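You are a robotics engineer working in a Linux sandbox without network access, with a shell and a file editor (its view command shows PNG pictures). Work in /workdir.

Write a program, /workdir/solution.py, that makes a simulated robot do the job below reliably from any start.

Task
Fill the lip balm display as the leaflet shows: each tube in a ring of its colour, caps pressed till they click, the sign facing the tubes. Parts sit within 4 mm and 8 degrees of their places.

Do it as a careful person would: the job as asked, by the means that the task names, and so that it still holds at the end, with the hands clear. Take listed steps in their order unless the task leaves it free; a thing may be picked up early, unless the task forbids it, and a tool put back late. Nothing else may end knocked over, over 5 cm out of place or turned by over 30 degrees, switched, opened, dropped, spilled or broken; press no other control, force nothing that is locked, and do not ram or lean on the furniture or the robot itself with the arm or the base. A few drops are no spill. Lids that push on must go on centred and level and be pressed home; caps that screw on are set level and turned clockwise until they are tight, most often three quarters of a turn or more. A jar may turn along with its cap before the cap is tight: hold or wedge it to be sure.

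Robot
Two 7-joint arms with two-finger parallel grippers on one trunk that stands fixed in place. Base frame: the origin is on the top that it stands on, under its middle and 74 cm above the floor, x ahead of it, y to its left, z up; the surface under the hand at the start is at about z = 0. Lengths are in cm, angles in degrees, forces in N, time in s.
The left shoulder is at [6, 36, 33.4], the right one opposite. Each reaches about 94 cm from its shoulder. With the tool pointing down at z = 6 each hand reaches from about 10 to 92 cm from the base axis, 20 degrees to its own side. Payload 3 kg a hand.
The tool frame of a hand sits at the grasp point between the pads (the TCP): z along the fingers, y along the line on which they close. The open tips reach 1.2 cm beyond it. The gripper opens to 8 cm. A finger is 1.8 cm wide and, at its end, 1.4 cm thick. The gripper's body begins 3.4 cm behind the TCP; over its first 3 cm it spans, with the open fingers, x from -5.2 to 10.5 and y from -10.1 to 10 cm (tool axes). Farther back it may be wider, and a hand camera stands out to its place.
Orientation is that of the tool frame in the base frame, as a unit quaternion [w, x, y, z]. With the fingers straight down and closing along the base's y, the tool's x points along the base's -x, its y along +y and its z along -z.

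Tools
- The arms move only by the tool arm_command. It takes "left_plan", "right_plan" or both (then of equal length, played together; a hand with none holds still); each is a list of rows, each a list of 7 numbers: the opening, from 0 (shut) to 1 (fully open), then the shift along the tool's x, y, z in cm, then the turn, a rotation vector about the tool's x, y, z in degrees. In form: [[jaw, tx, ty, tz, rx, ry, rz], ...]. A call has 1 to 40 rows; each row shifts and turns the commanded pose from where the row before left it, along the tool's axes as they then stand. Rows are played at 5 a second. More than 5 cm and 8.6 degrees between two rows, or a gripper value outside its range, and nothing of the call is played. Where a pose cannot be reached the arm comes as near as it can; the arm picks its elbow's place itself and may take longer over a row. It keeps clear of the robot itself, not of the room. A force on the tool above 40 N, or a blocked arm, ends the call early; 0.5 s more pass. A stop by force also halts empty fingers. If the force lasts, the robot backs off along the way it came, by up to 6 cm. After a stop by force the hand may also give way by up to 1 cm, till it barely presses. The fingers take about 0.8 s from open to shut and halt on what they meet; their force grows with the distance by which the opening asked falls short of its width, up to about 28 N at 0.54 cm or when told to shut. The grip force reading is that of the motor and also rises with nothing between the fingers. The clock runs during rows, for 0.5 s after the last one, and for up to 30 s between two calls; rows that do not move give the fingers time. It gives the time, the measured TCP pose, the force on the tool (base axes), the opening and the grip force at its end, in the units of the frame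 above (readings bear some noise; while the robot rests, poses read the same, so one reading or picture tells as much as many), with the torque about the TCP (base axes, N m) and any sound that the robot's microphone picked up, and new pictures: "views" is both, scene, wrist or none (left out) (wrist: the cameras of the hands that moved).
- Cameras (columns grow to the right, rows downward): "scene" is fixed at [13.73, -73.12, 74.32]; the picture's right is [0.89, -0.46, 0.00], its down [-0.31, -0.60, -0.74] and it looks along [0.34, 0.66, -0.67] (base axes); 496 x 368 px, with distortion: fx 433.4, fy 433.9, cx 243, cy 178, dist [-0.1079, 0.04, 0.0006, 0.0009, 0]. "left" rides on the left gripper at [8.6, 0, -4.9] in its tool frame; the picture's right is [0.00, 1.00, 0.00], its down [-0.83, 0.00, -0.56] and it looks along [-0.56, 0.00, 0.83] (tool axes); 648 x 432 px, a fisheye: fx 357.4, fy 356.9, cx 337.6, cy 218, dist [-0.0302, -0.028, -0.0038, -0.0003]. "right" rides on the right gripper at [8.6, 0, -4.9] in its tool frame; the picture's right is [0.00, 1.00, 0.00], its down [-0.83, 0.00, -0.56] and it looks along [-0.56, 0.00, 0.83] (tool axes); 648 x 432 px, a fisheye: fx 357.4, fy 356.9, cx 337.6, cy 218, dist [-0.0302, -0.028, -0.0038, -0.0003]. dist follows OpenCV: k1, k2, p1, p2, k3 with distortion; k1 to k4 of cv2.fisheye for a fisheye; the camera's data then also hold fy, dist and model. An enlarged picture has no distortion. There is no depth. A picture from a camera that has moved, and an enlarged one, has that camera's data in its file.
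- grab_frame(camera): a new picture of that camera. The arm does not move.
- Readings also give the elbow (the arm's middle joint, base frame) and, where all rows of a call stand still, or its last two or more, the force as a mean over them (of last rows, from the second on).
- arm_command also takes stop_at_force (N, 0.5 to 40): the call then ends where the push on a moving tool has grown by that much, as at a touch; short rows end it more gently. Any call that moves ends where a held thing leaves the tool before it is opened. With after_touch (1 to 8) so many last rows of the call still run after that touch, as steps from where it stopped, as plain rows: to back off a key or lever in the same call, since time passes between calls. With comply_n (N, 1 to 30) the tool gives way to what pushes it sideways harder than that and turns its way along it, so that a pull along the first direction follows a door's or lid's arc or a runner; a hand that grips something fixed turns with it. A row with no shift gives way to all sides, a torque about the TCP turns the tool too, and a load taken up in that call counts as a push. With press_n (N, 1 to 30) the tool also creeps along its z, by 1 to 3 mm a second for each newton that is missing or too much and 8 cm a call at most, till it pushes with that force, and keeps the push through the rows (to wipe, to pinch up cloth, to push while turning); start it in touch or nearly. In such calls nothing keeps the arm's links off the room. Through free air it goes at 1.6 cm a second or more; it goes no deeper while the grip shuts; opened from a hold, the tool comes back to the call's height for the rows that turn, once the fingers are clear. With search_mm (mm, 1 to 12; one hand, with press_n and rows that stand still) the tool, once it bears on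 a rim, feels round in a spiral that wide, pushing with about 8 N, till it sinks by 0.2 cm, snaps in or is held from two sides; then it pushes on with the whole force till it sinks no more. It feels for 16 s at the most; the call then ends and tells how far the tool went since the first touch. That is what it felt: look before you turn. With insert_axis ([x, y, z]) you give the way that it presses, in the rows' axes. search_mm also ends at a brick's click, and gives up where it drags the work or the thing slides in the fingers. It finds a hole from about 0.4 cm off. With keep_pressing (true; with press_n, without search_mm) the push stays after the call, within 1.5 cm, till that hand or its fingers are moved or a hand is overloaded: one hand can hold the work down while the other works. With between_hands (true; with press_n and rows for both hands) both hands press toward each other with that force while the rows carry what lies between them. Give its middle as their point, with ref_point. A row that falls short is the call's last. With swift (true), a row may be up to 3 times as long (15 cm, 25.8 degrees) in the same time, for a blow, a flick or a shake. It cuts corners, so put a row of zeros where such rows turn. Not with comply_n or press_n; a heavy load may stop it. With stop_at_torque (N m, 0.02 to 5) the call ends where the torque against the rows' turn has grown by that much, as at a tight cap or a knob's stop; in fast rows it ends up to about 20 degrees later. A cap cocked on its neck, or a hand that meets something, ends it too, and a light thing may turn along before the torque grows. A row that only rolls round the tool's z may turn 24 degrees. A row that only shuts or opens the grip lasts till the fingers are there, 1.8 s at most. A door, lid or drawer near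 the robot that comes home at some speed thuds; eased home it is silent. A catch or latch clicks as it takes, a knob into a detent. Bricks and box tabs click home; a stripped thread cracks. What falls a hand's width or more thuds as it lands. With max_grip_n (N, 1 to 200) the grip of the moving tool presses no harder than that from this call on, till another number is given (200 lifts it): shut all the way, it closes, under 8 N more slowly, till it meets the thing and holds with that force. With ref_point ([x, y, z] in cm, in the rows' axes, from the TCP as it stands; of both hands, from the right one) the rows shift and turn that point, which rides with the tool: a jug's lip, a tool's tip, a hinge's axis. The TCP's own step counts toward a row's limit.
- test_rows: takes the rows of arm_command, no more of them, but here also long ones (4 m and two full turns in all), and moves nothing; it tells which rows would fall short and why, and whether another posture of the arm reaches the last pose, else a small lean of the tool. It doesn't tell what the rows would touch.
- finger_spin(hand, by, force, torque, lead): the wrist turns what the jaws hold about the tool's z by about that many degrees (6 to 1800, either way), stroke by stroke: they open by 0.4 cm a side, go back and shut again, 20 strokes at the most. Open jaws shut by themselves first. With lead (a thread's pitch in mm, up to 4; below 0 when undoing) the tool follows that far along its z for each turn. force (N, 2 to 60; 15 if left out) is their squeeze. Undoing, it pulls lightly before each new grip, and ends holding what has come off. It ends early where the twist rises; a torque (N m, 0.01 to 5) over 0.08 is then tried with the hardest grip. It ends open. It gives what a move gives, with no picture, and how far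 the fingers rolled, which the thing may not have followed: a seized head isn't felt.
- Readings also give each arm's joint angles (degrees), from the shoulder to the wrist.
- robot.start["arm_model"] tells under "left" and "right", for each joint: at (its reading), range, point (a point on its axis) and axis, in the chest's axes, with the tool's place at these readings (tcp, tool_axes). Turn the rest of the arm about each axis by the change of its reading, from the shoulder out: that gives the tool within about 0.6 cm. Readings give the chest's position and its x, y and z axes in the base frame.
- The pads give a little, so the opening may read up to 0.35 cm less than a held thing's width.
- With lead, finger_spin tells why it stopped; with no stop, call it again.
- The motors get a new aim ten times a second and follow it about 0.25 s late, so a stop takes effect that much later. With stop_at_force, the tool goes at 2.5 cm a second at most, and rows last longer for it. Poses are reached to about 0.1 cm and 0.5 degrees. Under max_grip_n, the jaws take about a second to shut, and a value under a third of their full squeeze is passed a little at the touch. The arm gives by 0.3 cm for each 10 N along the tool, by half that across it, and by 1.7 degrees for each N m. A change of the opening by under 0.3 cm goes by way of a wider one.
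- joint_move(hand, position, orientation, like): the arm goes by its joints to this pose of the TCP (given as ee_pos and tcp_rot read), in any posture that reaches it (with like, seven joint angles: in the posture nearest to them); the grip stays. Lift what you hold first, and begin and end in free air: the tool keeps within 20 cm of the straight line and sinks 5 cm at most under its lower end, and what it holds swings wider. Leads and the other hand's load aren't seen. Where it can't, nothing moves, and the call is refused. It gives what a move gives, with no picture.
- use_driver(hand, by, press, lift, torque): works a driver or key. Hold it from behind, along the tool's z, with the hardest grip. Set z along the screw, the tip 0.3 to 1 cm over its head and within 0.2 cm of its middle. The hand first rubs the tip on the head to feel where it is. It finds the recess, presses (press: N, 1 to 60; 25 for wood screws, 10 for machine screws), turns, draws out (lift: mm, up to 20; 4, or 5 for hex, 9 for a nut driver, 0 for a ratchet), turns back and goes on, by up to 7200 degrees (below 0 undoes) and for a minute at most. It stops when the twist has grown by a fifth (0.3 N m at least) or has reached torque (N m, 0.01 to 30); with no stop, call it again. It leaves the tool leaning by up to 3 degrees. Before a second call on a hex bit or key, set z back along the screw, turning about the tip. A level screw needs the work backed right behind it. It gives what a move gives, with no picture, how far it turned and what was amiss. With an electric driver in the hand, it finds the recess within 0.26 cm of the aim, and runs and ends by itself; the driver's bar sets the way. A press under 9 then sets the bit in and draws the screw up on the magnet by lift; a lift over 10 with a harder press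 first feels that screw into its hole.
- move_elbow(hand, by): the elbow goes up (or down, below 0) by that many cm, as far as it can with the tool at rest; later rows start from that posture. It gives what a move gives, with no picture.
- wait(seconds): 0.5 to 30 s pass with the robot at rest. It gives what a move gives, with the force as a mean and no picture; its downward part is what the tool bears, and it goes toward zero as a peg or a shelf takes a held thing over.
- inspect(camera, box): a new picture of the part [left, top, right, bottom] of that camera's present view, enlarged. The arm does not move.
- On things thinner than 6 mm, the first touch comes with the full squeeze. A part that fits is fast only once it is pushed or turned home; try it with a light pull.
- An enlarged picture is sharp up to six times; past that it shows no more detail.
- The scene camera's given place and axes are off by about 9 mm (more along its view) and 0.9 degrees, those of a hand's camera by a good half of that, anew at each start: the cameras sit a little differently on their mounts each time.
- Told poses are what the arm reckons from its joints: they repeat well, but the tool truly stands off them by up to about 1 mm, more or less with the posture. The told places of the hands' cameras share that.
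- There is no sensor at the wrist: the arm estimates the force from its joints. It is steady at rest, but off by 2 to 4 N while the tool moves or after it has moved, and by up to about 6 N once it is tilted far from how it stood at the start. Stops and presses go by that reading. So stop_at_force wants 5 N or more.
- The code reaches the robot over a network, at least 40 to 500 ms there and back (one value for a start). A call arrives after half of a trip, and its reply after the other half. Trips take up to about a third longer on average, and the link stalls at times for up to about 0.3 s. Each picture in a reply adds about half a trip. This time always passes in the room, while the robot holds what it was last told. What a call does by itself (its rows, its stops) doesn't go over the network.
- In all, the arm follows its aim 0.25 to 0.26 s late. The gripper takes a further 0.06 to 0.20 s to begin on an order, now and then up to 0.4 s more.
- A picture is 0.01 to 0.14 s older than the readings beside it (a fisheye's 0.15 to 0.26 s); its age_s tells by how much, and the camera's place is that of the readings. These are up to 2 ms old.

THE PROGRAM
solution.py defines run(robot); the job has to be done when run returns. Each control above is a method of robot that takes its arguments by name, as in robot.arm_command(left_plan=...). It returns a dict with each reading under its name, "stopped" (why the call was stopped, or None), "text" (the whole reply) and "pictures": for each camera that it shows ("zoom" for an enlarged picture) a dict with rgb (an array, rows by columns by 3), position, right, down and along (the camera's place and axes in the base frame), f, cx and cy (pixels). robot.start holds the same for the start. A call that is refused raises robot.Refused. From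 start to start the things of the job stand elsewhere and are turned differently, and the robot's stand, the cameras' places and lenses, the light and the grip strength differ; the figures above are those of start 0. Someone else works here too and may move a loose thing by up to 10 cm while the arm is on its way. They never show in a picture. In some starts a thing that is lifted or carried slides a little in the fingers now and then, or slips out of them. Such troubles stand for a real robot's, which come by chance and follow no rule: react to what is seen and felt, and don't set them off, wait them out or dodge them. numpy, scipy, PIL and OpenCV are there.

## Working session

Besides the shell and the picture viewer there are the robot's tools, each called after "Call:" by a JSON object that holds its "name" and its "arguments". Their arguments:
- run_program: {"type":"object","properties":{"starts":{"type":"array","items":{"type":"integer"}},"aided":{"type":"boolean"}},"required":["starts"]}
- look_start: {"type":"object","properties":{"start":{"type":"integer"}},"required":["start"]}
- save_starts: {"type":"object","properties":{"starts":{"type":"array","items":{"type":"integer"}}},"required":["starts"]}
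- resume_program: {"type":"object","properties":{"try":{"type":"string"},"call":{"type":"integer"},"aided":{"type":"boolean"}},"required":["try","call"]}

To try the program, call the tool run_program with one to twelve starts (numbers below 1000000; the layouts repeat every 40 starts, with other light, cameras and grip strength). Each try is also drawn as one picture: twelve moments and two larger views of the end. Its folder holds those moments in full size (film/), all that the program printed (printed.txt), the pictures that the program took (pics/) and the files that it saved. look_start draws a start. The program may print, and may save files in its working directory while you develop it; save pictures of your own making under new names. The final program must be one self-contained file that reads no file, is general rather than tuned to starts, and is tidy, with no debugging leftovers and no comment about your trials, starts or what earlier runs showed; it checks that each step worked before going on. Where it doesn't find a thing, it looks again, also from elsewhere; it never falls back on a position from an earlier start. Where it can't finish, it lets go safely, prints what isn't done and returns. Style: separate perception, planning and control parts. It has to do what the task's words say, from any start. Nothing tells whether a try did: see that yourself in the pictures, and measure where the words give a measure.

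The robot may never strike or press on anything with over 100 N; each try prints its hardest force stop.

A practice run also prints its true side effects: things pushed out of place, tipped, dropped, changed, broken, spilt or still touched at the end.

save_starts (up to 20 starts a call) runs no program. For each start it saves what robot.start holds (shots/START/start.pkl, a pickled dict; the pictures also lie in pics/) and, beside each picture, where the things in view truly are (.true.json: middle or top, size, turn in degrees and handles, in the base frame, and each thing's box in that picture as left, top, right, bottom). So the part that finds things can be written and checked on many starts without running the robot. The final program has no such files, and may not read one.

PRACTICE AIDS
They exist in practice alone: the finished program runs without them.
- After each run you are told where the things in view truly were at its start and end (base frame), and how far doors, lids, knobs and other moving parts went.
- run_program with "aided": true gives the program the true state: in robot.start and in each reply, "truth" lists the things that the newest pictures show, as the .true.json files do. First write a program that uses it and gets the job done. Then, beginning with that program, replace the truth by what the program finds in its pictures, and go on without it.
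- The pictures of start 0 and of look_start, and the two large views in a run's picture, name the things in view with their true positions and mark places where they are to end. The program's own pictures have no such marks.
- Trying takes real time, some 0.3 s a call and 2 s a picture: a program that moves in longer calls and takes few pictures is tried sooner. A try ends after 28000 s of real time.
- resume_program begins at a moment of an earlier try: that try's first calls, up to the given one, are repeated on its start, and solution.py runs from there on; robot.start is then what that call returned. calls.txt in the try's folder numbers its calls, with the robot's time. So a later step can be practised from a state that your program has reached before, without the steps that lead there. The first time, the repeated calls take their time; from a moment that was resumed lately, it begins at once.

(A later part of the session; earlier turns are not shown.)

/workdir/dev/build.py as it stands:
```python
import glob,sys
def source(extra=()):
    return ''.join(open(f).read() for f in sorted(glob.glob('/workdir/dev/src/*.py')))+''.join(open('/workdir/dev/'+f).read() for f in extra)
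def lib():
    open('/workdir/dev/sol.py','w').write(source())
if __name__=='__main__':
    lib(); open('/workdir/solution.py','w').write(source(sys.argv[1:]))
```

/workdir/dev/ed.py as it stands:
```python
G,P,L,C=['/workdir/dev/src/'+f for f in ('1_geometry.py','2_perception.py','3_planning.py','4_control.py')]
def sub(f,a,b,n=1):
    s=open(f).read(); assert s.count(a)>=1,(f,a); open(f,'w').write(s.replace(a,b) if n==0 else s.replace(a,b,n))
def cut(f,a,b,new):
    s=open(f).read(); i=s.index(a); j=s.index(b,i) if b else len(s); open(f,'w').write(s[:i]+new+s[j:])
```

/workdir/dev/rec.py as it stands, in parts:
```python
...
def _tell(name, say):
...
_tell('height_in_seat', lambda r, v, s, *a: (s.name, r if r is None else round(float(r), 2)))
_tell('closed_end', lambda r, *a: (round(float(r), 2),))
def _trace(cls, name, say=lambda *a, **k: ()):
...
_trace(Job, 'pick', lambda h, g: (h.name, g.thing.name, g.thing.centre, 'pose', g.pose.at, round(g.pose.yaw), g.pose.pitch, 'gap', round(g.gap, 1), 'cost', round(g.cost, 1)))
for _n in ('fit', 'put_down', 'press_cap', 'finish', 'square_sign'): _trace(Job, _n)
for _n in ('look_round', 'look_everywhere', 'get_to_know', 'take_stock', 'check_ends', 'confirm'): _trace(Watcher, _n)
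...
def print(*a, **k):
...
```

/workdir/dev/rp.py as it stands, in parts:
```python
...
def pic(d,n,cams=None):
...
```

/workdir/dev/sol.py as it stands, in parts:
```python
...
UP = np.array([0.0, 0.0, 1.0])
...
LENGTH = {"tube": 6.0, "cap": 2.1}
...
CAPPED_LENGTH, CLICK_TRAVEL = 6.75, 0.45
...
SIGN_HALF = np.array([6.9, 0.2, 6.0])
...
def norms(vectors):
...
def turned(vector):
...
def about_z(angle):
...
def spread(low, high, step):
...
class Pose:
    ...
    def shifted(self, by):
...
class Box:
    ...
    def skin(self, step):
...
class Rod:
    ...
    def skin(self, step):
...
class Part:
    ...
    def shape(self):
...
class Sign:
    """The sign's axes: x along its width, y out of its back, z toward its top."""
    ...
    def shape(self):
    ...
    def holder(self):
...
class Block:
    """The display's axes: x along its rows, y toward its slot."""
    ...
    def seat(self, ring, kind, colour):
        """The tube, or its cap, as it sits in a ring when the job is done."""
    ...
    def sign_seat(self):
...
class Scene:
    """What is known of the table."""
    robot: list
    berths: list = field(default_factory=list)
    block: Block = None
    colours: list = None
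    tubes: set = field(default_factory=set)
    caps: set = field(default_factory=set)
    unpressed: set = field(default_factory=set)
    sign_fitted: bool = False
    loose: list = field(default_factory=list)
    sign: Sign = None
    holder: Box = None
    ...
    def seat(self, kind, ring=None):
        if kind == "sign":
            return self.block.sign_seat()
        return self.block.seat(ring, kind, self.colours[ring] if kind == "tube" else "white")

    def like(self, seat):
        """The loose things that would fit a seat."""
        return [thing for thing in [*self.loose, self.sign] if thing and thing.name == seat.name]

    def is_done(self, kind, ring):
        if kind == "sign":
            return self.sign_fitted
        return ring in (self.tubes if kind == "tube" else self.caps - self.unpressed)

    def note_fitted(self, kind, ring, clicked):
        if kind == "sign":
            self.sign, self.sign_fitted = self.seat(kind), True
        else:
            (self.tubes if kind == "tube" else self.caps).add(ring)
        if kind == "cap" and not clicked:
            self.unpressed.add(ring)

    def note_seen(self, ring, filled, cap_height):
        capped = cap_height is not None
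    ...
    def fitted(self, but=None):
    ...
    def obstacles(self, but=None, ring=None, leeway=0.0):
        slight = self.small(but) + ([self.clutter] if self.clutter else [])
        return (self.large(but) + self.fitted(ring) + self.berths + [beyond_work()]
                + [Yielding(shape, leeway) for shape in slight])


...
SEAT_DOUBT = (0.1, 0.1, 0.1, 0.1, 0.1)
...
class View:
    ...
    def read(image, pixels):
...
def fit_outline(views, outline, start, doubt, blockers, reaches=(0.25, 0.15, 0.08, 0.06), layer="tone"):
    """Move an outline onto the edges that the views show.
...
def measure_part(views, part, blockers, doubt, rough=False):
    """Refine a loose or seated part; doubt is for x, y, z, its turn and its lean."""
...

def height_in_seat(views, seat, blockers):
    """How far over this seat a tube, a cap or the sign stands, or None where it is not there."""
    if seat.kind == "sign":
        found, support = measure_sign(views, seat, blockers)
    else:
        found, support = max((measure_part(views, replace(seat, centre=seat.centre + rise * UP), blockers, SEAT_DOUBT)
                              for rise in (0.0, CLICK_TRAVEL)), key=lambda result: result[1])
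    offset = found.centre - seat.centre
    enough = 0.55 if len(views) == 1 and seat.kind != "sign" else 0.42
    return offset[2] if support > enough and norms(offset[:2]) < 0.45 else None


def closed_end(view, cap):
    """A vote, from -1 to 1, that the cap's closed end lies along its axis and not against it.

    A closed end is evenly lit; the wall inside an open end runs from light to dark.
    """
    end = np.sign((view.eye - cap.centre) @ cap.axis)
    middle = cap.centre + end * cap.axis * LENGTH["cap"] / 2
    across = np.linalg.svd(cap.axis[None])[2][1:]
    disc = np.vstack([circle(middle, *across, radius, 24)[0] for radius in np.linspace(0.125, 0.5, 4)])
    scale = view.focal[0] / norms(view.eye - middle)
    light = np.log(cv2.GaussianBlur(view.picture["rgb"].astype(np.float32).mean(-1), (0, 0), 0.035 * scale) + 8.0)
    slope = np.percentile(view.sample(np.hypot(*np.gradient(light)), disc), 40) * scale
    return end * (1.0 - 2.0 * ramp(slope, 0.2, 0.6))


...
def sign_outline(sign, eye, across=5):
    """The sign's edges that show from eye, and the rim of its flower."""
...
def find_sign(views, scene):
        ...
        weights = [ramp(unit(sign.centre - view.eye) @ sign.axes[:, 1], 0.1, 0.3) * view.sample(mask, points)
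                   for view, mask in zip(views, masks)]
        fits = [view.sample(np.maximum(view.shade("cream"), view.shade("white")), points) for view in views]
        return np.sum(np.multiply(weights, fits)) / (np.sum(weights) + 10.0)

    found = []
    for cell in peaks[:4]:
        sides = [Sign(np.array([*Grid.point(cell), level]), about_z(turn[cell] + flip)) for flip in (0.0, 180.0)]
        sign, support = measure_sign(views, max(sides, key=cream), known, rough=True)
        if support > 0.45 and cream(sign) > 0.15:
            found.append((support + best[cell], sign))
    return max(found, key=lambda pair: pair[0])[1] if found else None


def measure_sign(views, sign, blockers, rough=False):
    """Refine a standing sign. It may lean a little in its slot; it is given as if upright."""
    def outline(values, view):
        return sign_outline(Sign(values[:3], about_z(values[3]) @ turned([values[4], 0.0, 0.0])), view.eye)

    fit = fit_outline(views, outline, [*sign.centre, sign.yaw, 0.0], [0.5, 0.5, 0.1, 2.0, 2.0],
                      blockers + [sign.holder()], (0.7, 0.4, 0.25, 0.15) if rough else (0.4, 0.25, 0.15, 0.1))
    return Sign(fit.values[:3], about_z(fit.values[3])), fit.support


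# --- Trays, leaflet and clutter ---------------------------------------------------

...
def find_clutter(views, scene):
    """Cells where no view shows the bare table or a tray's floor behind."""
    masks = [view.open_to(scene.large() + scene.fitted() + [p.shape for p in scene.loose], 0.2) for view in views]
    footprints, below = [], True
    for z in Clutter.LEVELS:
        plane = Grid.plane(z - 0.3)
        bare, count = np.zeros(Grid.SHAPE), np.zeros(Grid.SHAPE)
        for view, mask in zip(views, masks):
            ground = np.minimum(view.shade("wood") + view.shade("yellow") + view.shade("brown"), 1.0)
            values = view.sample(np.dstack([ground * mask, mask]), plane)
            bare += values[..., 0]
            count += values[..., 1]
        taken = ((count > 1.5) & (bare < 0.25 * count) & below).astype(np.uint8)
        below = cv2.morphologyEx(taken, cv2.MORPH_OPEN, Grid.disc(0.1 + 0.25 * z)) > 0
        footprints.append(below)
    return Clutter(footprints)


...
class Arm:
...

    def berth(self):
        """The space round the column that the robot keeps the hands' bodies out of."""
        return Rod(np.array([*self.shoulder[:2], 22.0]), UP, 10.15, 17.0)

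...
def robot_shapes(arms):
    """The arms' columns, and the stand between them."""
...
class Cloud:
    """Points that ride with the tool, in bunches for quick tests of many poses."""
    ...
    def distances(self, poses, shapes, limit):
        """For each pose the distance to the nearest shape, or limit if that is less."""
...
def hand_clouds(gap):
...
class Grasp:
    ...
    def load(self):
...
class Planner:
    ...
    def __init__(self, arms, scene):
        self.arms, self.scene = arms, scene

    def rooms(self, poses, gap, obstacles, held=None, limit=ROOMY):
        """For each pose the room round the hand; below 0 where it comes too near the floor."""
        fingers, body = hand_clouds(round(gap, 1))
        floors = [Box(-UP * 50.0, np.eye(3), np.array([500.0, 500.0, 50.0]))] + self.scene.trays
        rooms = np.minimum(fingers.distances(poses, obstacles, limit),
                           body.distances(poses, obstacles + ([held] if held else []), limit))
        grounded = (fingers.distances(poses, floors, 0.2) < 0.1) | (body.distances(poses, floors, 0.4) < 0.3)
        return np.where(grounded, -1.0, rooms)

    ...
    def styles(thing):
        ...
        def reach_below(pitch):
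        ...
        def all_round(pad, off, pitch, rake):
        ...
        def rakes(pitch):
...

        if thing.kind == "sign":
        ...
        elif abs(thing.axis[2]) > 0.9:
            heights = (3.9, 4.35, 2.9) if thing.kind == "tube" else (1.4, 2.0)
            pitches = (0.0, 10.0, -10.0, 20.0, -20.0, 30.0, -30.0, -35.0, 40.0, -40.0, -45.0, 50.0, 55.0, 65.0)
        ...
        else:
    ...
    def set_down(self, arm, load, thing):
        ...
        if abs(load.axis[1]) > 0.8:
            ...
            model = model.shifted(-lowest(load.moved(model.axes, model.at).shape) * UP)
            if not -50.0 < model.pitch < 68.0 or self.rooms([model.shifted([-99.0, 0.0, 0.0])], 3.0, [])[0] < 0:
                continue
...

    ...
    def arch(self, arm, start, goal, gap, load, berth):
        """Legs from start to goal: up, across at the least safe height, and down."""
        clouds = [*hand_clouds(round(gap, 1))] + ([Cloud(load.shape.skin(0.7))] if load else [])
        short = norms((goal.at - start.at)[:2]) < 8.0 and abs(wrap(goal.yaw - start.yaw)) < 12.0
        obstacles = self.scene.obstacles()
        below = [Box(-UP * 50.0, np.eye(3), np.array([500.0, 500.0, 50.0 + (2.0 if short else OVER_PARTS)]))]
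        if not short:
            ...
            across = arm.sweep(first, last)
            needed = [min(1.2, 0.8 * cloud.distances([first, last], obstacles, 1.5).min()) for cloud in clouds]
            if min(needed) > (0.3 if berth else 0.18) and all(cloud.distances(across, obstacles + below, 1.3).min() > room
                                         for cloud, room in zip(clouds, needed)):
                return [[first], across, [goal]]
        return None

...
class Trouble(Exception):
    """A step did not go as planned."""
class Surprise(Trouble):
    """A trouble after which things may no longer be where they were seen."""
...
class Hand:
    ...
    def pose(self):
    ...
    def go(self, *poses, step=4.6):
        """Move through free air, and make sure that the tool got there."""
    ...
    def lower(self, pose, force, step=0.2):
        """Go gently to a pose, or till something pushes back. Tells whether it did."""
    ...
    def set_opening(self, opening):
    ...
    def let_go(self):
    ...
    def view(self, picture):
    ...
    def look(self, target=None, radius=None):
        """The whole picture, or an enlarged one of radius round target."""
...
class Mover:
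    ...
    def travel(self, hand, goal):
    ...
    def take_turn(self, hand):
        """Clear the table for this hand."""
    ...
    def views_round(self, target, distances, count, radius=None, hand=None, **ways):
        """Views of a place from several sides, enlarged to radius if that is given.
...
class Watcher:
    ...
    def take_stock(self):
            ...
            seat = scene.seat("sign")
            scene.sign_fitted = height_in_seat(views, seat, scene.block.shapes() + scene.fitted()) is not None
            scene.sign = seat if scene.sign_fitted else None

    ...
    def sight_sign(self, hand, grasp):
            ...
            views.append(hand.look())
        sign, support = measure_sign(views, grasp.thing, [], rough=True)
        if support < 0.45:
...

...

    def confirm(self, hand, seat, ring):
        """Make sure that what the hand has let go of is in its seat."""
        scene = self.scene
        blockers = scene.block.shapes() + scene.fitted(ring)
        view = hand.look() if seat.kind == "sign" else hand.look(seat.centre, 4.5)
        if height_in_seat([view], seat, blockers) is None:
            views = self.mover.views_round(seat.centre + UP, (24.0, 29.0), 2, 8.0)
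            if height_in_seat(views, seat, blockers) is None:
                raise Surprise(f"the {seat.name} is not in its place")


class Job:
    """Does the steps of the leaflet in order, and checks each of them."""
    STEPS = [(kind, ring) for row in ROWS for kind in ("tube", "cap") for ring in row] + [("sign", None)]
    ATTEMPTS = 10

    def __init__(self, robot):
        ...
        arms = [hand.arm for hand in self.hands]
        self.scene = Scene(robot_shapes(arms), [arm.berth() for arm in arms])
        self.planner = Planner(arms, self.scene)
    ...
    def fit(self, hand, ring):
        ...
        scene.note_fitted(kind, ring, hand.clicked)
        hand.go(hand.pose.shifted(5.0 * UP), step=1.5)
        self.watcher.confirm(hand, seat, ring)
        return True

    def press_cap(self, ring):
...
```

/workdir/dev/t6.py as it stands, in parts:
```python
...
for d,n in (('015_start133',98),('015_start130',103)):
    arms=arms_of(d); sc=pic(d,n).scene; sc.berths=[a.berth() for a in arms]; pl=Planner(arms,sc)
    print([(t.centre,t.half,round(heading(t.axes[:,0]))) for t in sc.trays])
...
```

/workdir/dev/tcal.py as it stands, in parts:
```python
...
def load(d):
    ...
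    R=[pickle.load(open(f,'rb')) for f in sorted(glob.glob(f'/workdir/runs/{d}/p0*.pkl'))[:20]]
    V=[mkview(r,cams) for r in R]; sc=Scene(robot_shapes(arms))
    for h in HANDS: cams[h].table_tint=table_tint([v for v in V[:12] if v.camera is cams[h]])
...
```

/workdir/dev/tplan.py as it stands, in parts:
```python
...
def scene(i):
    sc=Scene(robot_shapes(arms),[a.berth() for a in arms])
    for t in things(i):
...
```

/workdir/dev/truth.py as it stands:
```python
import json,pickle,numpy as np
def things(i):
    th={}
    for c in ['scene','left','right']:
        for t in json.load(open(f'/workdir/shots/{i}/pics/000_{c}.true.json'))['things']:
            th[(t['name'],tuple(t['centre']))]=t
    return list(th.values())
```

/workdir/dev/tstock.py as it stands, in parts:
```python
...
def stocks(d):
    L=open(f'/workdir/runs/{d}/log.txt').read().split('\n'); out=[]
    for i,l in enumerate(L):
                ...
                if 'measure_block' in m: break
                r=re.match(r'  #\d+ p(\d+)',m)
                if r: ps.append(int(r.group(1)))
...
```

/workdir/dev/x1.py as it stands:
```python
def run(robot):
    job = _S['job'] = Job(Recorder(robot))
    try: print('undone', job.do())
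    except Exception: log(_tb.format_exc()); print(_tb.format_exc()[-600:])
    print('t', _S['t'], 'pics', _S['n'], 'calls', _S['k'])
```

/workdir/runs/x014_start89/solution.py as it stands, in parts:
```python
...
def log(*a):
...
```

```bash
cd /workdir/dev; cat > e8.py <<'E'
from ed import *
sub(G,'''    berths: list = field(default_factory=list)
''','')
sub(G," + self.berths + "," + ")
sub(C,"Scene(robot_shapes(arms), [arm.berth() for arm in arms])","Scene(robot_shapes(arms))")
sub('/workdir/dev/tplan.py',"sc=Scene(robot_shapes(arms),[a.berth() for a in arms])","sc=Scene(robot_shapes(arms))")
sub(L,'''    def berth(self):
        """The space round the column that the robot keeps the hands' bodies out of."""''','''    def guard(self):
        """The space round the column that the robot keeps the hands out of, all but their fingers."""''')
sub(L,'''        self.arms, self.scene = arms, scene
''','''        self.arms, self.scene = arms, scene
        self.guards = [arm.guard() for arm in arms]
''')
sub(L,"body.distances(poses, obstacles + ([held] if held else []), limit))","body.distances(poses, obstacles + self.guards + ([held] if held else []), limit))")
cut(L,'''        clouds = [*hand_clouds(round(gap, 1))]''','''        short = norms''','''        (fingers, body), obstacles = hand_clouds(round(gap, 1)), self.scene.obstacles()
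        pairs = [(fingers, obstacles), (body, obstacles + self.guards)]
        pairs += [(Cloud(load.shape.skin(0.7)), obstacles)] if load else []
''')
sub(L,'''        obstacles = self.scene.obstacles()
        below = [''','''        below = [''')
cut(L,'''            needed = [min(1.2''','''                return [[first]''','''            needed = [min(1.2, 0.8 * cloud.distances([first, last], shapes, 1.5).min()) for cloud, shapes in pairs]
            if min(needed) > (0.3 if berth else 0.18) and all(
                    cloud.distances(across, shapes + below, 1.3).min() > room
                    for (cloud, shapes), room in zip(pairs, needed)):
''')
sub('/workdir/dev/t6.py',"sc.berths=[a.berth() for a in arms]; ","")
E
python e8.py; OMP_NUM_THREADS=1 python t6.py & OMP_NUM_THREADS=1 python t5.py 4 10 13 17 19 38; wait
```

```text
[(array([ 31.62, -24.5 ,   0.  ]), array([10.  , 11.12,  0.5 ]), 90), (array([31.66, 34.72,  0.  ]), array([11.02, 10.06,  0.5 ]), 4)]
015_start133 white cap [15.96 31.25  1.05] 12s 1
    right r13.3 off-43 p50.0 z2.2 gap8.0 c17.1 [-0.5  -2.8   1.18] False False True True
[(array([ 30.83, -19.32,   0.  ]), array([10.18, 11.13,  0.5 ]), 87), (array([31.5, 38.5,  0. ]), array([11. , 10. ,  0.5]), 0)]
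015_start130 white cap [17.85 36.25  1.05] 5s 1
    right r14.0 off-49 p50.0 z2.2 gap8.0 c14.2 [-0.73 -2.8   0.91] False False True True
4 white cap [18.6 32.6  0.8] r13.1 1s 2
    left r13.3 off-29 p50.0 z1.6 gap3.7 c8.5 [-0.5  0.   0.7] False False True True
    right r13.3 off-29 p50.0 z1.6 gap3.7 c9.4 [-0.5  0.   0.7] False False True True
10 white cap [18.  36.2  1.1] r12.0 6s 1
    right r14.1 off-49 p50.0 z2.2 gap8.0 c13.9 [-0.7 -2.8  0.9] False False True True
13 white cap [16.  31.3  1.1] r11.1 14s 1
    right r13.3 off-43 p50.0 z2.2 gap8.0 c17.1 [-0.5 -2.8  1.2] False False True True
17 white cap [17.1 32.6  1.1] r11.6 11s 1
    right r13.6 off46 p50.0 z2.2 gap8.0 c14.0 [-0.7  2.8  0.9] False False True True
19 white cap [18.6 37.9  1.1] r12.7 1s 3
    left r12.9 off41 p55.0 z2.2 gap3.2 c6.9 [-0.8 -0.   0.8] False False True True
    left r13.0 off-8 p50.0 z2.2 gap3.2 c7.3 [-0.7  0.   0.9] False False True True
    left r13.0 off31 p55.0 z2.2 gap3.2 c7.6 [-0.8 -0.   0.8] False False True True
38 purple tube [ 16.7 -30.5   3. ] r12.0 1s 6
    left r12.2 off-17 p-45.0 z4.1 gap3.2 c5.8 [0.6 0.  0.9] False False True True
    left r12.2 off-27 p-45.0 z4.1 gap3.2 c5.9 [0.6 0.  0.9] False False True True
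    left r12.2 off-17 p-40.0 z4.1 gap3.2 c6.3 [0.6 0.  1. ] False False True True
38 white cap [20.7 34.5  1.1] r14.8 2s 7
    left r15.6 off38 p50.0 z2.2 gap5.2 c7.5 [-0.7  1.   0.9] False True True True
    left r15.7 off48 p50.0 z2.2 gap5.2 c7.6 [-0.7  1.   0.9] False True True True
    right r14.4 off-30 p50.0 z2.2 gap5.2 c8.5 [-0.7  1.   0.9] False True True True
```

```bash
cd /workdir/dev; cat > e8.py <<'E'
from ed import *
cut(L,'''            heights = (3.9, 4.35, 2.9)''','''        else:
            skews''','''            heights = {3.9: 0.0, 4.35: 0.6, 2.9: 1.2} if thing.kind == "tube" else {1.4: 0.0, 2.0: 0.6, 2.3: 2.3}
            pitches = (0.0, 10.0, -10.0, 20.0, -20.0, 30.0, -30.0, -35.0, 40.0, -40.0, -45.0, 50.0, 55.0, 60.0)
            for pitch, height, off in product(pitches, heights, (0.0, 0.35, -0.35)):
                pad = thing.centre + (max(height, reach_below(pitch) + 0.3) - LENGTH[thing.kind] / 2) * UP
                price = heights[height] + 8.0 * abs(off) + abs(pitch - (0.0 if thing.upright else 45.0)) / 15.0
                for rake in rakes(pitch) if thing.kind == "cap" else (0.0,):
                    yield price + 2.0 * abs(rake), lambda a=(pad, off, pitch, rake): all_round(*a)
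''')
sub(L,"if not -50.0 < model.pitch < 68.0","if not -50.0 < model.pitch < 65.0")
sub(L,"(body.distances(poses, floors, 0.4) < 0.3)","(body.distances(poses, floors, 0.3) < 0.25)")
E
python e8.py; OMP_NUM_THREADS=1 python t6.py & OMP_NUM_THREADS=1 python t5.py 4 10 13 17 19; wait; ./lg 015_start127 575 640 200 | grep -v "measure_part\|cap \|tube " | head -50
```

```text
[(array([ 31.62, -24.5 ,   0.  ]), array([10.  , 11.12,  0.5 ]), 90), (array([31.66, 34.72,  0.  ]), array([11.02, 10.06,  0.5 ]), 4)]
015_start133 white cap [15.96 31.25  1.05] 10s 1
    right r13.3 off-43 p50.0 z2.5 gap8.0 c18.8 [-0.73 -2.8   1.37] False False True True
[(array([ 30.83, -19.32,   0.  ]), array([10.18, 11.13,  0.5 ]), 87), (array([31.5, 38.5,  0. ]), array([11. , 10. ,  0.5]), 0)]
015_start130 white cap [17.85 36.25  1.05] 8s 4
    left r13.4 off-47 p55.0 z2.5 gap7.2 c13.3 [-1.02 -2.    1.02] False False True True
    right r14.0 off-49 p50.0 z2.2 gap8.0 c14.2 [-0.73 -2.8   0.91] False False True True
    right r13.4 off-47 p55.0 z2.5 gap7.2 c14.4 [-1.02 -2.    1.02] False False True True
    right r13.4 off-47 p50.0 z2.5 gap7.2 c14.5 [-0.96 -2.    1.1 ] False False True True
4 white cap [18.6 32.6  0.8] r13.1 1s 2
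    left r13.3 off-29 p50.0 z1.6 gap3.7 c8.5 [-0.5  0.   0.7] False False True True
    right r13.3 off-29 p50.0 z1.6 gap3.7 c9.4 [-0.5  0.   0.7] False False True True
10 white cap [18.  36.2  1.1] r12.0 7s 3
    left r12.5 off-30 p55.0 z2.5 gap3.2 c11.9 [-0.8  0.   1.3] False False True True
    right r12.5 off-30 p55.0 z2.5 gap3.2 c12.4 [-0.8  0.   1.3] False False True True
    right r14.1 off-49 p50.0 z2.2 gap8.0 c13.9 [-0.7 -2.8  0.9] False False True True
13 white cap [16.  31.3  1.1] r11.1 10s 1
    right r12.9 off36 p-35.0 z2.3 gap8.0 c15.7 [ 0.3 -2.8  1.3] False False True True
17 white cap [17.1 32.6  1.1] r11.6 6s 1
    left r12.0 off45 p60.0 z2.5 gap3.2 c12.5 [-0.9  0.   1.2] False False True True
19 white cap [18.6 37.9  1.1] r12.7 1s 3
    left r12.9 off41 p55.0 z2.2 gap3.2 c6.9 [-0.8 -0.   0.8] False False True True
    left r13.0 off-8 p50.0 z2.2 gap3.2 c7.3 [-0.7  0.   0.9] False False True True
    left r13.0 off31 p55.0 z2.2 gap3.2 c7.6 [-0.8 -0.   0.8] False False True True
  #575 p147 
  #577 p148 
  #579 p149 
  #581 p150 
    measure_block [ 34.77 -16.89   0.08] 175.38 d [-0.06 -0.02  0.05] sup 0.63 err [-0.03 -0.09  0.08] yaw 175.0 tilt 0
take_stock @581
  #584 p151 [214, 92, 466, 344]
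  #589 p152 [211, 90, 463, 342]
  #592 p153 [212, 91, 464, 343]
    measure_block [ 34.85 -16.89   0.02] 175.59 d [ 0.08 -0.   -0.06] sup 0.83 err [ 0.05 -0.09  0.02] yaw 175.0 tilt 0
    measure_sign [ 34.42 -22.38   8.91] 177.0 sup 0.31 err [ 0.02 -0.38 -0.09] yaw 175.0 tilt 5
    height_in_seat sign None
    measure_sign [ 37.01 -26.88   6.56] -179.7 sup 0.20 err [ 2.61 -4.88 -2.44] yaw 175.0 tilt 5
    measure_sign [ 27.5  -63.27   6.46] -179.8 sup 0.27 err [ -6.9  -41.27  -2.54] yaw 175.0 tilt 5
    measure_sign [36.37 -0.67  6.47] -179.9 sup 0.29 err [ 1.97 21.33 -2.53] yaw 175.0 tilt 5
    measure_sign [36.9  12.23  6.88] 0.1 sup 0.38 err [ 2.5  34.23 -2.12] yaw 175.0 tilt 5
    find_parts gL(35.5,-60.0)0.33 wL(26.3,38.6)0.25 gL(27.5,-59.0)0.24 wL(39.6,36.9)0.26 gL(41.6,-63.4)0.21 wL(24.9,40.2)0.21
attempt @592 sign None
PRINT no sign is in sight and in reach
look_everywhere @592
  #596 p154 
  #598 p155 
  #600 p156 
  #602 p157 
  #604 p158 
  #606 p159 
  #609 p160 
  #611 p161 
  #613 p162 
  #615 p163 
  #617 p164 
  #619 p165 
    measure_block [ 34.78 -16.91   0.08] 175.4 d [-0.07 -0.01  0.06] sup 0.64 err [-0.02 -0.11  0.08] yaw 175.0 tilt 0
take_stock @619
  #622 p166 [212, 92, 464, 344]
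  #625 p167 [212, 91, 464, 343]
  #628 p168 [213, 91, 465, 343]
    measure_block [ 34.76 -16.88  -0.01] 175.37 d [-0.02  0.02 -0.1 ] sup 0.62 err [-0.04 -0.08 -0.01] yaw 175.0 tilt 0
    measure_sign [ 34.31 -22.24   8.93] 175.4 sup 0.27 err [-0.09 -0.24 -0.07] yaw 175.0 tilt 5
    height_in_seat sign None
    measure_sign [ 34.35 -22.24   6.6 ] 175.4 sup 0.47 err [-0.05 -0.24 -2.4 ] yaw 175.0 tilt 5
    measure_sign [29.13 46.47  6.5 ] 0.3 sup 0.18 err [-5.27 68.47 -2.5 ] yaw 175.0 tilt 5
    measure_sign [ 37.02 -24.94   6.48] 179.7 sup 0.24 err [ 2.62 -2.94 -2.52] yaw 175.0 tilt 5
    measure_sign [34.43 46.62  6.47] 0.2 sup 0.22 err [ 0.03 68.62 -2.53] yaw 175.0 tilt 5
    find_parts gL(36.7,-61.2)0.41 wL(39.7,36.9)0.31 gL(27.9,-59.0)0.26 wL(25.1,40.1)0.22
attempt @628 sign None
pick @633 left sign [ 34.35 -22.24   6.6 ] pose [ 34.35 -22.24  10.4 ] 175 0.0 gap 2.0 cost 1.0
  #636 p169 
  #638 p170 
    measure_sign [ 34.25 -22.47   6.57] 174.2 sup 0.40 err [-0.15 -0.47 -2.43] yaw 175.0 tilt 5
```

```bash
cd /workdir/dev; cat > tsign.py <<'E'
from rp import *
import os
for d in sorted(glob.glob('/workdir/runs/'+sys.argv[1])):
    out=[]
    fs=sorted(glob.glob(d+'/p[0-9]*.pkl')); 
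    for f in fs[-22:]:
        r=pickle.load(open(f,'rb')); T=r['truth'] or []
        s=[t for t in T if 'sign' in t['name']]; b=[t for t in T if 'block' in t['name']]
        if s and b and s[0]['centre'][2]>8.5:
            s,b=s[0],b[0]; seat=Block(np.array(b['centre'])*[1,1,0],b['yaw']).sign_seat()
            o=(np.array(s['centre'])-seat.centre)@seat.axes
            if abs(o[2])<.4: 
                e=f"{np.round(o,1)}t{s.get('tilt')}"
                if not out or out[-1]!=e: out.append(e)
    print(os.path.basename(d),*out)
E
python tsign.py '01[45]_*'; ./lg 015_start127 480 560 170 all | grep -n -A32 "square_sign" | cut -c1-190 | head -60
```

```text
014_start104
014_start105 [ 0.2 -0.5  0. ]t5
014_start110 [ 0.1 -0.2  0. ]t2
014_start117 [-0.  -0.1  0. ]t0
014_start80 [0.  0.2 0. ]t2
014_start82 [-0.  0.  0.]t0
014_start83 [-0.1 -0.   0. ]t0
014_start84 [0. 0. 0.]t0
014_start85 [ 0.1 -0.   0. ]t0
014_start89
014_start93 [0. 0. 0.]t0
014_start96 [-0. -0.  0.]t0
015_start121 [-0.1 -0.1  0. ]t0
015_start124 [0. 0. 0.]t0
015_start125 [ 0.2 -0.   0. ]t0
015_start126 [-0.1 -0.1  0. ]t1
015_start127 [-0.1 -0.4  0. ]t5
015_start128 [-0.  0.  0.]t0
015_start129 [0.1 0.  0. ]t0
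015_start130
015_start133
015_start144 [ 0.1 -0.1  0. ]t0
70:square_sign @528
71-  #529 t947 arm l 3  [34.5, -21.07, 20.68] F [1.2, 1.2, -0.4] g 0.36 q [14, 38, 58, 104, -38, 59, -98]
72-  #530 t951 arm l 22 {'stop_at_force': 9.0} [34.56, -21.09, 14.47] F [1.1, 0.4, 0.6] g 0.36 q [17, 44, 53, 105, -44, 54, -95] stopped in row 18 (left hand): the force on 
73-  #531 t952 arm l 4  [34.54, -21.06, 15.41] F [1.9, 1.0, -0.8] g 0.36 q [16, 43, 54, 105, -43, 55, -95]
74-  #532 t954 arm l 4  [34.46, -22.44, 15.83] F [1.3, 1.3, -1.2] g 0.36 q [18, 44, 54, 102, -43, 56, -95]
75-  #533 p134 
76-    measure_load [0.03 0.03 3.92] -0.5 d [ 0.12  0.03 -0.  ] 0.0 sup 0.62 err [ 0.01 -0.08 -0.09] yaw 175.0 tilt 0 own 0.1
77-    measure_block [ 34.82 -16.81  -0.05] 175.53 d [-0.01  0.01  0.  ] sup 0.98 err [ 0.02 -0.01 -0.05] yaw 175.0 tilt 0
78-  #534 t956 arm l 3  [34.32, -22.35, 15.3] F [0.3, 0.6, -1.5] g 0.36 q [18, 44, 53, 102, -43, 56, -94]
79-  #535 t957 arm l 3  [34.31, -22.34, 14.84] F [1.3, 1.6, -0.5] g 0.36 q [19, 45, 53, 102, -44, 55, -95]
80-  #536 t960 arm l 13 {'stop_at_force': 9.0} [34.38, -22.37, 12.84] F [0.0, 1.0, 4.7] g 0.36 q [20, 46, 51, 102, -45, 54, -94]
81-  #537 t962 arm l 2  [34.37, -22.37, 12.84] F [-0.5, 0.9, 0.0] g 1.07 q [20, 46, 51, 102, -45, 54, -94]
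82-  #538 t964 arm l 6  [34.37, -22.31, 17.56] F [0.8, -0.1, -0.2] g 1.07 q [18, 42, 54, 102, -41, 58, -96]
83-confirm @538
84-  #539 p135 
85-    measure_sign [ 34.67 -22.62   8.97] 174.0 sup 0.47 err [ 0.27 -0.62 -0.03] yaw 175.0 tilt 5
86-    height_in_seat sign 0.02
87-finish @539
88-take_stock @539
89-  #540 t966 arm l 3  [34.32, -22.32, 19.05] F [2.2, 1.5, -0.2] g 1.07 q [17, 41, 56, 102, -40, 58, -96]
90-  #541 t969 arm l 11  [41.42, 0.64, 30.95] F [1.3, 0.0, -1.3] g 1.07 q [-60, 21, 109, 129, -23, 61, -103]
91-  #542 t973 joi l 0 {'hand': 'left', 'position': [41.42, 0.64, 30.95], 'orientation': [0.00025566412956342586, 0.9916486217583056, 0.1289537912082967, -0.0019660451960275
92-  #544 t975 arm l 6  [41.67, -10.16, 27.26] F [0.6, 1.7, 0.3] g 1.07 q [45, 10, 8, 116, -2, 55, -86]
93-  #545 p136 [212, 93, 464, 345]
94-  #547 t981 arm l 22  [26.61, -18.82, 27.27] F [0.4, -0.4, -1.7] g 1.07 q [67, 10, 2, 115, 0, 55, 90]
95-  #548 p137 [213, 91, 465, 343]
96-  #550 t989 arm l 35  [39.35, -23.42, 27.28] F [0.6, 1.4, -1.5] g 1.07 q [38, 29, 27, 90, -14, 65, -171]
97-  #551 p138 [214, 89, 466, 341]
98-    measure_block [ 34.83 -16.87   0.03] 175.53 d [ 0.01 -0.06  0.09] sup 0.78 err [ 0.03 -0.07  0.03] yaw 175.0 tilt 0
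99-    measure_part orange tube [ 41.66 -18.38   5.8 ] d [ 0.03  0.02 -0.23] sup 0.31 err [ 0.06  0.02 -0.2 ] yaw 11.0 tilt 0
100-    measure_part orange tube [ 41.66 -18.38   6.46] d [ 0.03  0.02 -0.02] sup 0.30 err [0.06 0.02 0.46] yaw 11.0 tilt 0
101-    height_in_seat orange tube None
102-    measure_part white cap [ 41.65 -18.42   8.7 ] d [ 0.03 -0.02 -0.03] sup 0.71 err [ 0.05 -0.02  0.  ] yaw -154.0 tilt 0
```

```bash
cd /workdir/dev; cat > e8.py <<'E'
from ed import *
cut(P,'def height_in_seat','def closed_end','''def height_in_seat(views, seat, blockers):
    """How far over this seat a tube or a cap stands, or None where it is not there."""
    found, support = max((measure_part(views, replace(seat, centre=seat.centre + rise * UP), blockers, SEAT_DOUBT)
                          for rise in (0.0, CLICK_TRAVEL)), key=lambda result: result[1])
    offset = found.centre - seat.centre
    return offset[2] if support > (0.55 if len(views) == 1 else 0.42) and norms(offset[:2]) < 0.45 else None


''')
cut(P,'def measure_sign','# --- Trays','''def measure_sign(views, sign, blockers):
    """Refine the sign that stands in its holder."""
    def at(values):
        return Sign(values[:3], about_z(values[3]))

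    fit = fit_outline(views, lambda values, view: sign_outline(at(values), view.eye), [*sign.centre, sign.yaw],
                      [0.5, 0.5, 0.1, 2.0], blockers + [sign.holder()], (0.7, 0.4, 0.25, 0.15))
    return at(fit.values), fit.support


def lean_in_slot(views, seat, blockers):
    """How far the sign leans in its slot, or None where it is not there."""
    def outline(values, view):
        axes = about_z(seat.yaw + values[3]) @ turned([values[4], 0.0, 0.0])
        return sign_outline(Sign(seat.foot + seat.axes @ values[:3] + SIGN_HALF[2] * axes[:, 2], axes), view.eye)

    fit = max((fit_outline(views, outline, [0.0, 0.0, 0.0, 0.0, lean], [0.3, 0.05, 0.1, 0.3, 1.5], blockers,
                           (0.4, 0.25, 0.15, 0.1)) for lean in (0.0, 4.5, -4.5)), key=lambda fit: fit.support)
    return abs(fit.values[4]) if fit.support > 0.42 and norms(fit.values[:3]) < 0.5 else None


''')
sub(P,"known, rough=True)","known)")
sub(C,"measure_sign(views, grasp.thing, [], rough=True)","measure_sign(views, grasp.thing, [])")
E
python e8.py; cat > tlean.py <<'E'
from rp import *
import os
from truth import things
if len(sys.argv)<2: print({t.get('tilt') for i in range(40) for t in things(i) if 'sign' in t['name']}); sys.exit()
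fo=sol.fit_outline; S=[]
def spy(*a,**k): r=fo(*a,**k); S.append(r); return r
sol.fit_outline=spy
for d in sorted(glob.glob('/workdir/runs/'+sys.argv[1])):
    L=open(d+'/log.txt').read(); d=os.path.basename(d); out=[]
    i=L.find('square_sign'); groups=[]
    for m in re.finditer(r'(take_stock|confirm) @',L):
        ps=[int(x) for x in re.findall(r'#\d+ p(\d+)',L[m.start():m.start()+6000])]
        if m.group(1)=='take_stock': groups.append(ps[:3])
        elif 0<i<m.start(): groups.append(ps[:1])
    for g in groups[:4]:
        V=[pic(d,n) for n in g]; 
        if not V: continue
        sc=V[-1].scene; S.clear(); r=lean_in_slot(V,sc.seat('sign'),sc.block.shapes()+sc.fitted())
        t=[t for v in V for t in v.truth if 'sign' in t['name']]; t=f"t{t[0]['tilt']}" if t and t[0]['centre'][2]>8.5 else 'NO'
        b=max(S,key=lambda f:f.support)
        out.append(f'{len(g)}v {t} {r if r is None else round(r,1)} '+'/'.join(f'{f.support:.2f}' for f in S)+f' {norms(b.values[:3]):.1f} |')
    print(d,*out,flush=True)
E
python tlean.py; export OMP_NUM_THREADS=1; python tlean.py '014_*' > a.txt & python tlean.py '015_*' > b.txt; wait; cat a.txt b.txt
```

```text
{0}
014_start104
014_start105 1v t2 None 0.38/0.35/0.11 0.3 | 3v t2 2.0 0.88/0.90/0.24 0.2 | 3v t2 4.5 0.44/0.53/0.25 0.1 | 3v t2 2.1 0.87/0.89/0.26 0.2 |
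014_start110 1v t2 0.6 0.47/0.37/0.21 0.1 | 3v t2 1.6 0.86/0.42/0.36 0.1 | 3v t2 1.6 0.89/0.51/0.20 0.1 | 3v t2 1.6 0.94/0.53/0.34 0.1 |
014_start117 1v t0 0.2 0.84/0.27/0.48 0.1 | 3v t0 0.1 0.81/0.31/0.40 0.1 |
014_start80 1v t2 0.1 0.61/0.30/0.44 0.2 | 3v t2 1.8 0.56/0.29/0.77 0.0 | 3v t2 0.6 0.53/0.29/0.39 0.1 | 3v t2 1.9 0.59/0.27/0.81 0.1 |
014_start82 3v NO None 0.12/0.21/0.10 0.1 | 3v NO None 0.10/0.09/0.11 0.1 | 3v NO None 0.15/0.21/0.07 0.1 | 3v NO None 0.09/0.09/0.10 0.2 |
014_start83 1v t0 0.1 0.91/0.24/0.36 0.1 | 3v t0 0.4 0.75/0.36/0.46 0.2 |
014_start84 3v NO None 0.22/0.14/0.17 0.0 | 3v NO None 0.21/0.13/0.20 0.0 | 3v NO None 0.25/0.12/0.20 0.0 | 1v t0 0.2 0.79/0.39/0.16 0.1 |
014_start85 3v NO None 0.33/0.26/0.27 0.1 | 3v NO None 0.32/0.24/0.23 0.1 | 3v NO None 0.30/0.22/0.24 0.1 | 1v t0 0.0 0.91/0.22/0.41 0.0 |
014_start89
014_start93 3v NO None 0.16/0.18/0.14 0.2 | 3v NO None 0.08/0.09/0.13 0.2 | 3v NO None 0.15/0.16/0.12 0.2 | 3v NO None 0.14/0.14/0.16 0.1 |
014_start96 1v t0 0.1 0.95/0.17/0.31 0.0 | 3v t0 0.4 0.86/0.42/0.54 0.1 |
015_start121 1v t0 0.1 0.94/0.12/0.31 0.0 | 3v t0 0.1 0.80/0.34/0.18 0.1 |
015_start124 1v t0 0.1 0.75/0.37/0.20 0.1 | 3v t0 0.1 0.82/0.35/0.46 0.1 |
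015_start125 1v t0 0.1 0.91/0.41/0.47 0.0 | 3v t0 0.2 0.83/0.42/0.41 0.1 |
015_start126 1v t1 0.7 0.78/0.27/0.55 0.1 | 3v t1 0.7 0.87/0.32/0.25 0.1 |
015_start127 3v NO None 0.29/0.17/0.18 0.3 | 1v t5 4.6 0.40/0.97/0.12 0.1 | 3v t5 4.6 0.38/0.86/0.24 0.1 | 3v t5 4.7 0.28/0.84/0.24 0.1 |
015_start128 1v t0 0.2 0.81/0.47/0.23 0.0 | 3v t0 0.3 0.81/0.39/0.49 0.1 |
015_start129 1v t0 0.2 0.76/0.54/0.22 0.0 | 3v t0 0.0 0.68/0.27/0.22 0.1 |
015_start130 3v NO None 0.16/0.18/0.23 0.1 | 3v NO None 0.22/0.14/0.11 0.2 | 3v NO None 0.17/0.20/0.15 0.1 | 3v NO None 0.22/0.14/0.13 0.2 |
015_start133 3v NO None 0.15/0.16/0.12 0.1 | 3v NO None 0.10/0.11/0.22 0.2 | 3v NO None 0.18/0.16/0.14 0.1 | 3v NO None 0.11/0.11/0.25 0.2 |
015_start144 1v t0 0.1 0.70/0.46/0.38 0.0 | 3v t0 0.1 0.87/0.31/0.40 0.0 |
```

```bash
cd /workdir/dev; cat > tmp1.py <<'E'
from rp import *
for d in ('014_start105','014_start110','014_start80','015_start126','015_start127'):
    out=[];last=None
    for f in sorted(glob.glob(f'/workdir/runs/{d}/p[0-9]*.pkl'))[90:]:
        r=pickle.load(open(f,'rb')); T=r['truth'] or []
        s=[t for t in T if 'sign' in t['name']]
        if s and s[0]['centre'][2]>8.5:
            e=(s[0]['centre'],s[0]['yaw'],s[0]['tilt'])
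            if e!=last: out.append(f"{f[-8:-4]} t{r['t']:.0f} {e}")
            last=e
    print(d,*out,sep='\n   ')
E
python tmp1.py; for s in 105 110 80; do grep -A14 -m1 "^square_sign" /workdir/runs/014_start$s/log.txt | grep -v "p[0-9][0-9][0-9]" | cut -c1-150 | tail -9; echo; done
```

```text
014_start105
   p121 t954 ([34.2, 7.7, 16.9], -9.0, 0)
   p122 t963 ([34.2, 7.7, 12.0], -9.0, 0)
   p123 t973 ([34.2, 7.4, 9.0], -9.0, 2)
   p261 t1715 ([34.3, 7.1, 9.0], -9.0, 5)
   p276 t1804 ([34.2, 7.2, 9.0], -9.0, 5)
   p291 t1894 ([34.3, 7.1, 9.0], -9.0, 5)
   p306 t1988 ([34.4, 7.1, 9.0], -9.0, 5)
   p321 t2082 ([34.3, 7.1, 9.0], -9.0, 5)
   p336 t2176 ([34.4, 7.1, 9.0], -9.0, 5)
014_start110
   p102 t763 ([39.9, 9.9, 16.9], -95.0, 0)
   p103 t771 ([39.7, 10.0, 12.1], -94.0, 0)
   p104 t781 ([39.7, 9.9, 9.0], -94.0, 2)
014_start80
   p111 t1001 ([41.0, -5.5, 14.4], -90.0, 0)
   p112 t1010 ([41.2, -5.5, 12.0], -90.0, 1)
   p113 t1022 ([41.3, -5.5, 9.0], -90.0, 2)
015_start126
   p115 t777 ([31.8, -5.8, 17.0], 91.0, 0)
   p116 t786 ([31.8, -5.8, 12.0], 91.0, 0)
   p117 t796 ([31.8, -6.0, 9.0], 91.0, 1)
015_start127
   p133 t945 ([34.3, -22.3, 16.9], 175.0, 0)
   p134 t954 ([34.5, -22.4, 12.0], 175.0, 0)
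   p135 t964 ([34.4, -22.0, 9.0], 175.0, 5)
  #549 t963 arm r 4  [34.29, 7.64, 15.74] F [-2.6, 0.9, -4.0] g 0.36 q [-3, 22, 59, 132, -29, 40, -93]
    measure_load [ 0.14 -0.06  3.74] 0.3 d [ 0.01 -0.11 -0.  ] 0.0 sup 0.78 err [ 0.22 -0.01 -0.01] yaw -9.0 tilt 0 own 0.0
    measure_block [33.48  2.05 -0.03] -9.55 d [0.01 0.01 0.  ] sup 1.00 err [ 0.18 -0.05 -0.03] yaw -9.0 tilt 0
  #551 t965 arm r 3  [34.27, 7.57, 15.1] F [-0.6, 1.3, -1.8] g 0.36 q [-2, 23, 58, 132, -30, 40, -92]
  #552 t966 arm r 3  [34.29, 7.52, 14.7] F [-0.9, 1.7, -2.9] g 0.36 q [-2, 23, 57, 132, -31, 39, -92]
  #553 t969 arm r 13 {'stop_at_force': 9.0} [34.35, 7.58, 12.71] F [1.7, 0.5, 4.0] g 0.36 q [2, 26, 54, 132, -35, 38, -90]
  #554 t971 arm r 2  [34.35, 7.6, 12.71] F [0.7, 0.7, -3.1] g 1.05 q [2, 26, 54, 132, -35, 38, -90]
  #555 t973 arm r 6  [34.31, 7.56, 17.37] F [-1.1, 0.1, -3.5] g 1.05 q [-5, 20, 62, 132, -26, 42, -95]
confirm @555

  #459 t771 arm l 4  [39.66, 10.06, 15.98] F [-1.5, -0.4, -1.2] g 0.36 q [52, -3, -14, 152, -1, 31, -56]
    measure_load [-0.03 -0.05  3.92] 0.3 d [-0.02 -0.13 -0.  ] 0.0 sup 0.63 err [-0.1   0.02 -0.04] yaw -94.0 tilt 0 own 0.2
    measure_block [34.18 10.42  0.02] -94.39 d [ 0.01 -0.02  0.  ] sup 0.96 err [-0.12  0.02  0.02] yaw -94.0 tilt 0
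  #461 t773 arm l 3  [39.84, 9.98, 15.3] F [-1.9, -1.0, -0.6] g 0.36 q [52, -1, -14, 151, 0, 30, -56]
  #462 t774 arm l 3  [39.87, 10.08, 14.89] F [0.3, -0.7, -1.2] g 0.36 q [52, -1, -14, 152, 1, 29, -58]
  #463 t777 arm l 13 {'stop_at_force': 9.0} [39.86, 10.0, 12.92] F [-1.0, 0.4, 5.8] g 0.36 q [51, 3, -14, 152, 2, 26, -59]
  #464 t779 arm l 2  [39.86, 10.0, 12.92] F [-1.3, 0.3, -0.2] g 1.05 q [51, 3, -14, 152, 2, 26, -59]
  #465 t781 arm l 6  [39.8, 10.08, 17.65] F [-0.4, -0.7, -2.4] g 1.05 q [51, -5, -13, 151, -2, 34, -56]
confirm @465

  #496 t1010 arm r 4  [41.33, -5.51, 18.52] F [-1.0, -0.4, 1.9] g 0.34 q [40, 0, 0, 143, 1, 37, -50]
    measure_load [-0.02  0.01  6.56] 0.0 d [-0.11 -0.11 -0.  ] 0.0 sup 0.74 err [ 0.08  0.05 -0.04] yaw -90.0 tilt 1 own 0.6
    measure_block [35.56 -5.49 -0.03] -89.99 d [-0.01 -0.01 -0.  ] sup 0.99 err [ 0.06  0.01 -0.03] yaw -90.0 tilt 0
  #498 t1013 arm r 3  [41.2, -5.39, 17.93] F [0.0, 0.3, 1.7] g 0.34 q [41, 1, 0, 144, 0, 36, -49]
  #499 t1014 arm r 3  [41.11, -5.53, 17.44] F [-0.8, 1.0, 1.8] g 0.34 q [40, 1, 0, 144, 0, 35, -49]
  #500 t1018 arm r 13 {'stop_at_force': 9.0} [41.23, -5.51, 15.54] F [-1.2, 0.8, 6.0] g 0.34 q [40, 4, 0, 144, 0, 32, -49]
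  #501 t1020 arm r 2  [41.23, -5.51, 15.54] F [0.6, 1.8, 2.2] g 1.03 q [40, 4, 1, 144, 0, 32, -49]
  #502 t1022 arm r 6  [41.2, -5.54, 20.26] F [-2.5, 1.0, 1.8] g 1.03 q [40, -2, 1, 143, 0, 39, -49]
confirm @502
```

```bash
cd /workdir/dev; cat > e8.py <<'E'
from ed import *
sub(P,"for lean in (0.0, 4.5, -4.5)), key=lambda fit: fit.support)","for lean in spread(-4.6, 4.6, 2.3)), key=lambda fit: fit.support)")
sub(P,"if fit.support > 0.42 and norms(fit.values[:3]) < 0.5","if fit.support > 0.45 and norms(fit.values[:3]) < 0.5")
sub(C,"scene.sign_fitted = height_in_seat(views, seat,","scene.sign_fitted = lean_in_slot(views, seat,")
cut(C,"    def confirm(self","\n\nclass Job",'''    def confirm(self, hand, seat, ring):
        """Make sure that what the hand has let go of is in its seat. Gives how it sits: its height or its lean."""
        scene, sign = self.scene, seat.kind == "sign"
        measure, blockers = lean_in_slot if sign else height_in_seat, scene.block.shapes() + scene.fitted(ring)
        result = measure([hand.look() if sign else hand.look(seat.centre, 4.5)], seat, blockers)
        if result is None:
            result = measure(self.mover.views_round(seat.centre + UP, (24.0, 29.0), 2, 8.0), seat, blockers)
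        if result is None:
            raise Surprise(f"the {seat.name} is not in its place")
        return result
''')
sub(C,'''        hand.go(hand.pose.shifted(5.0 * UP), step=1.5)
        self.watcher.confirm(hand, seat, ring)
        return True
''','''        if kind == "sign":
            self.leave_sign(hand, seat)
        else:
            hand.go(hand.pose.shifted(5.0 * UP), step=1.5)
            self.watcher.confirm(hand, seat, ring)
        return True

    def leave_sign(self, hand, seat):
        """Draw back from the sign. If it has come to lean in its slot, set it upright between the fingers."""
        hold, above = hand.pose, hand.pose.shifted(5.0 * UP)
        for tries_left in (2, 1, 0):
            hand.set_opening(3.6)
            hand.go(above, step=1.0)
            if self.watcher.confirm(hand, seat, None) < 3.0 or not tries_left:
                return
            self.mover.take_turn(hand)
            self.mover.travel(hand, above)
            if hand.lower(hold, 8.0, 0.4):
                raise Trouble("the fingers met the sign")
            hand.set_opening(0.0)
            hand.let_go()
''')
sub('/workdir/dev/rec.py',"_tell('closed_end'","_tell('lean_in_slot', lambda r, *a: (r if r is None else round(float(r), 1),))\n_tell('closed_end'")
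sub('/workdir/dev/rec.py',"'finish', 'square_sign'","'finish', 'square_sign', 'leave_sign'")
E
python e8.py; python build.py rec.py x1.py; export OMP_NUM_THREADS=1; python tlean.py '014_start1[01]*' & python tlean.py '014_start8[05]'; wait; grep -n "find_parts" /workdir/runs/015_start127/log.txt | sed -n '1p' ; grep -B3 -A3 -m1 "PRINT" /workdir/runs/015_start127/log.txt | cut -c1-200; python -c "
from truth import things
print([(t['name'],t['centre']) for t in things(7) if 'green' in t['name']])"; grep -A70 -m1 "PRINT" /workdir/runs/015_start127/log.txt | grep find_parts
```

```text
014_start104
014_start80 1v t2 1.7 0.44/0.86/0.61/0.27/0.33 0.1 | 3v t2 1.8 0.81/0.74/0.56/0.55/0.27 0.0 | 3v t2 1.7 0.40/0.92/0.53/0.31/0.29 0.1 | 3v t2 1.9 0.81/0.81/0.59/0.42/0.27 0.1 |
014_start105 1v t2 2.3 0.10/0.22/0.38/0.91/0.35 0.0 | 3v t2 2.0 0.24/0.21/0.88/0.88/0.91 0.2 | 3v t2 2.3 0.25/0.36/0.44/0.85/0.53 0.1 | 3v t2 2.1 0.25/0.27/0.87/0.87/0.90 0.2 |
014_start110 1v t2 1.6 0.23/0.31/0.47/0.95/0.36 0.0 | 3v t2 1.6 0.37/0.48/0.86/0.85/0.42 0.1 | 3v t2 1.6 0.19/0.44/0.89/0.90/0.51 0.1 | 3v t2 1.6 0.33/0.49/0.94/0.93/0.53 0.1 |
014_start85 3v NO None 0.29/0.21/0.33/0.25/0.26 0.1 | 3v NO None 0.23/0.26/0.32/0.27/0.23 0.1 | 3v NO None 0.23/0.23/0.30/0.25/0.21 0.1 | 1v t0 0.0 0.41/0.47/0.91/0.43/0.20 0.0 |
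014_start117 1v t0 0.2 0.48/0.51/0.84/0.45/0.27 0.1 | 3v t0 0.2 0.38/0.81/0.81/0.50/0.32 0.1 |
57:    find_parts o(38.2,-0.4)0.85 o(37.9,-51.5)0.78 w(26.9,19.3)0.79 o(21.1,-34.7)0.75 w(33.1,11.2)0.64 p(48.3,-24.2)0.68 w(31.3,30.6)0.62 w(23.1,13.7)0.60 w(47.0,0.4)0.61 p(49.6,-47.7)0.61 w(37.5,4.1)0.53 g(32.2,-47.4)0.47 w(21.9,29.4)0.52 g(21.6,-39.1)0.39 gL(35.4,-59.9)0.31 wL(39.6,36.9)0.31 gL(27.8,-59.0)0.26 wL(25.1,40.0)0.22
  #367 p091 
    find_parts gL(19.9,-0.1)0.26
attempt @367 tube 6
PRINT no green tube is in sight and in reach
look_everywhere @367
  #368 t664 arm r 9  [36.51, -5.52, 30.99] F [0.9, 0.0, -0.8] g 8.01 q [53, -19, -8, 142, -3, 57, -42]
  #369 t666 arm r 8  [52.91, -1.94, 29.46] F [-0.5, 2.1, 1.2] g 8.01 q [50, 19, -8, 97, -19, 84, -43]
[('green lip balm', [32.5, -47.3, 3.5]), ('green lip balm', [21.7, -39.1, 3.0])]
```

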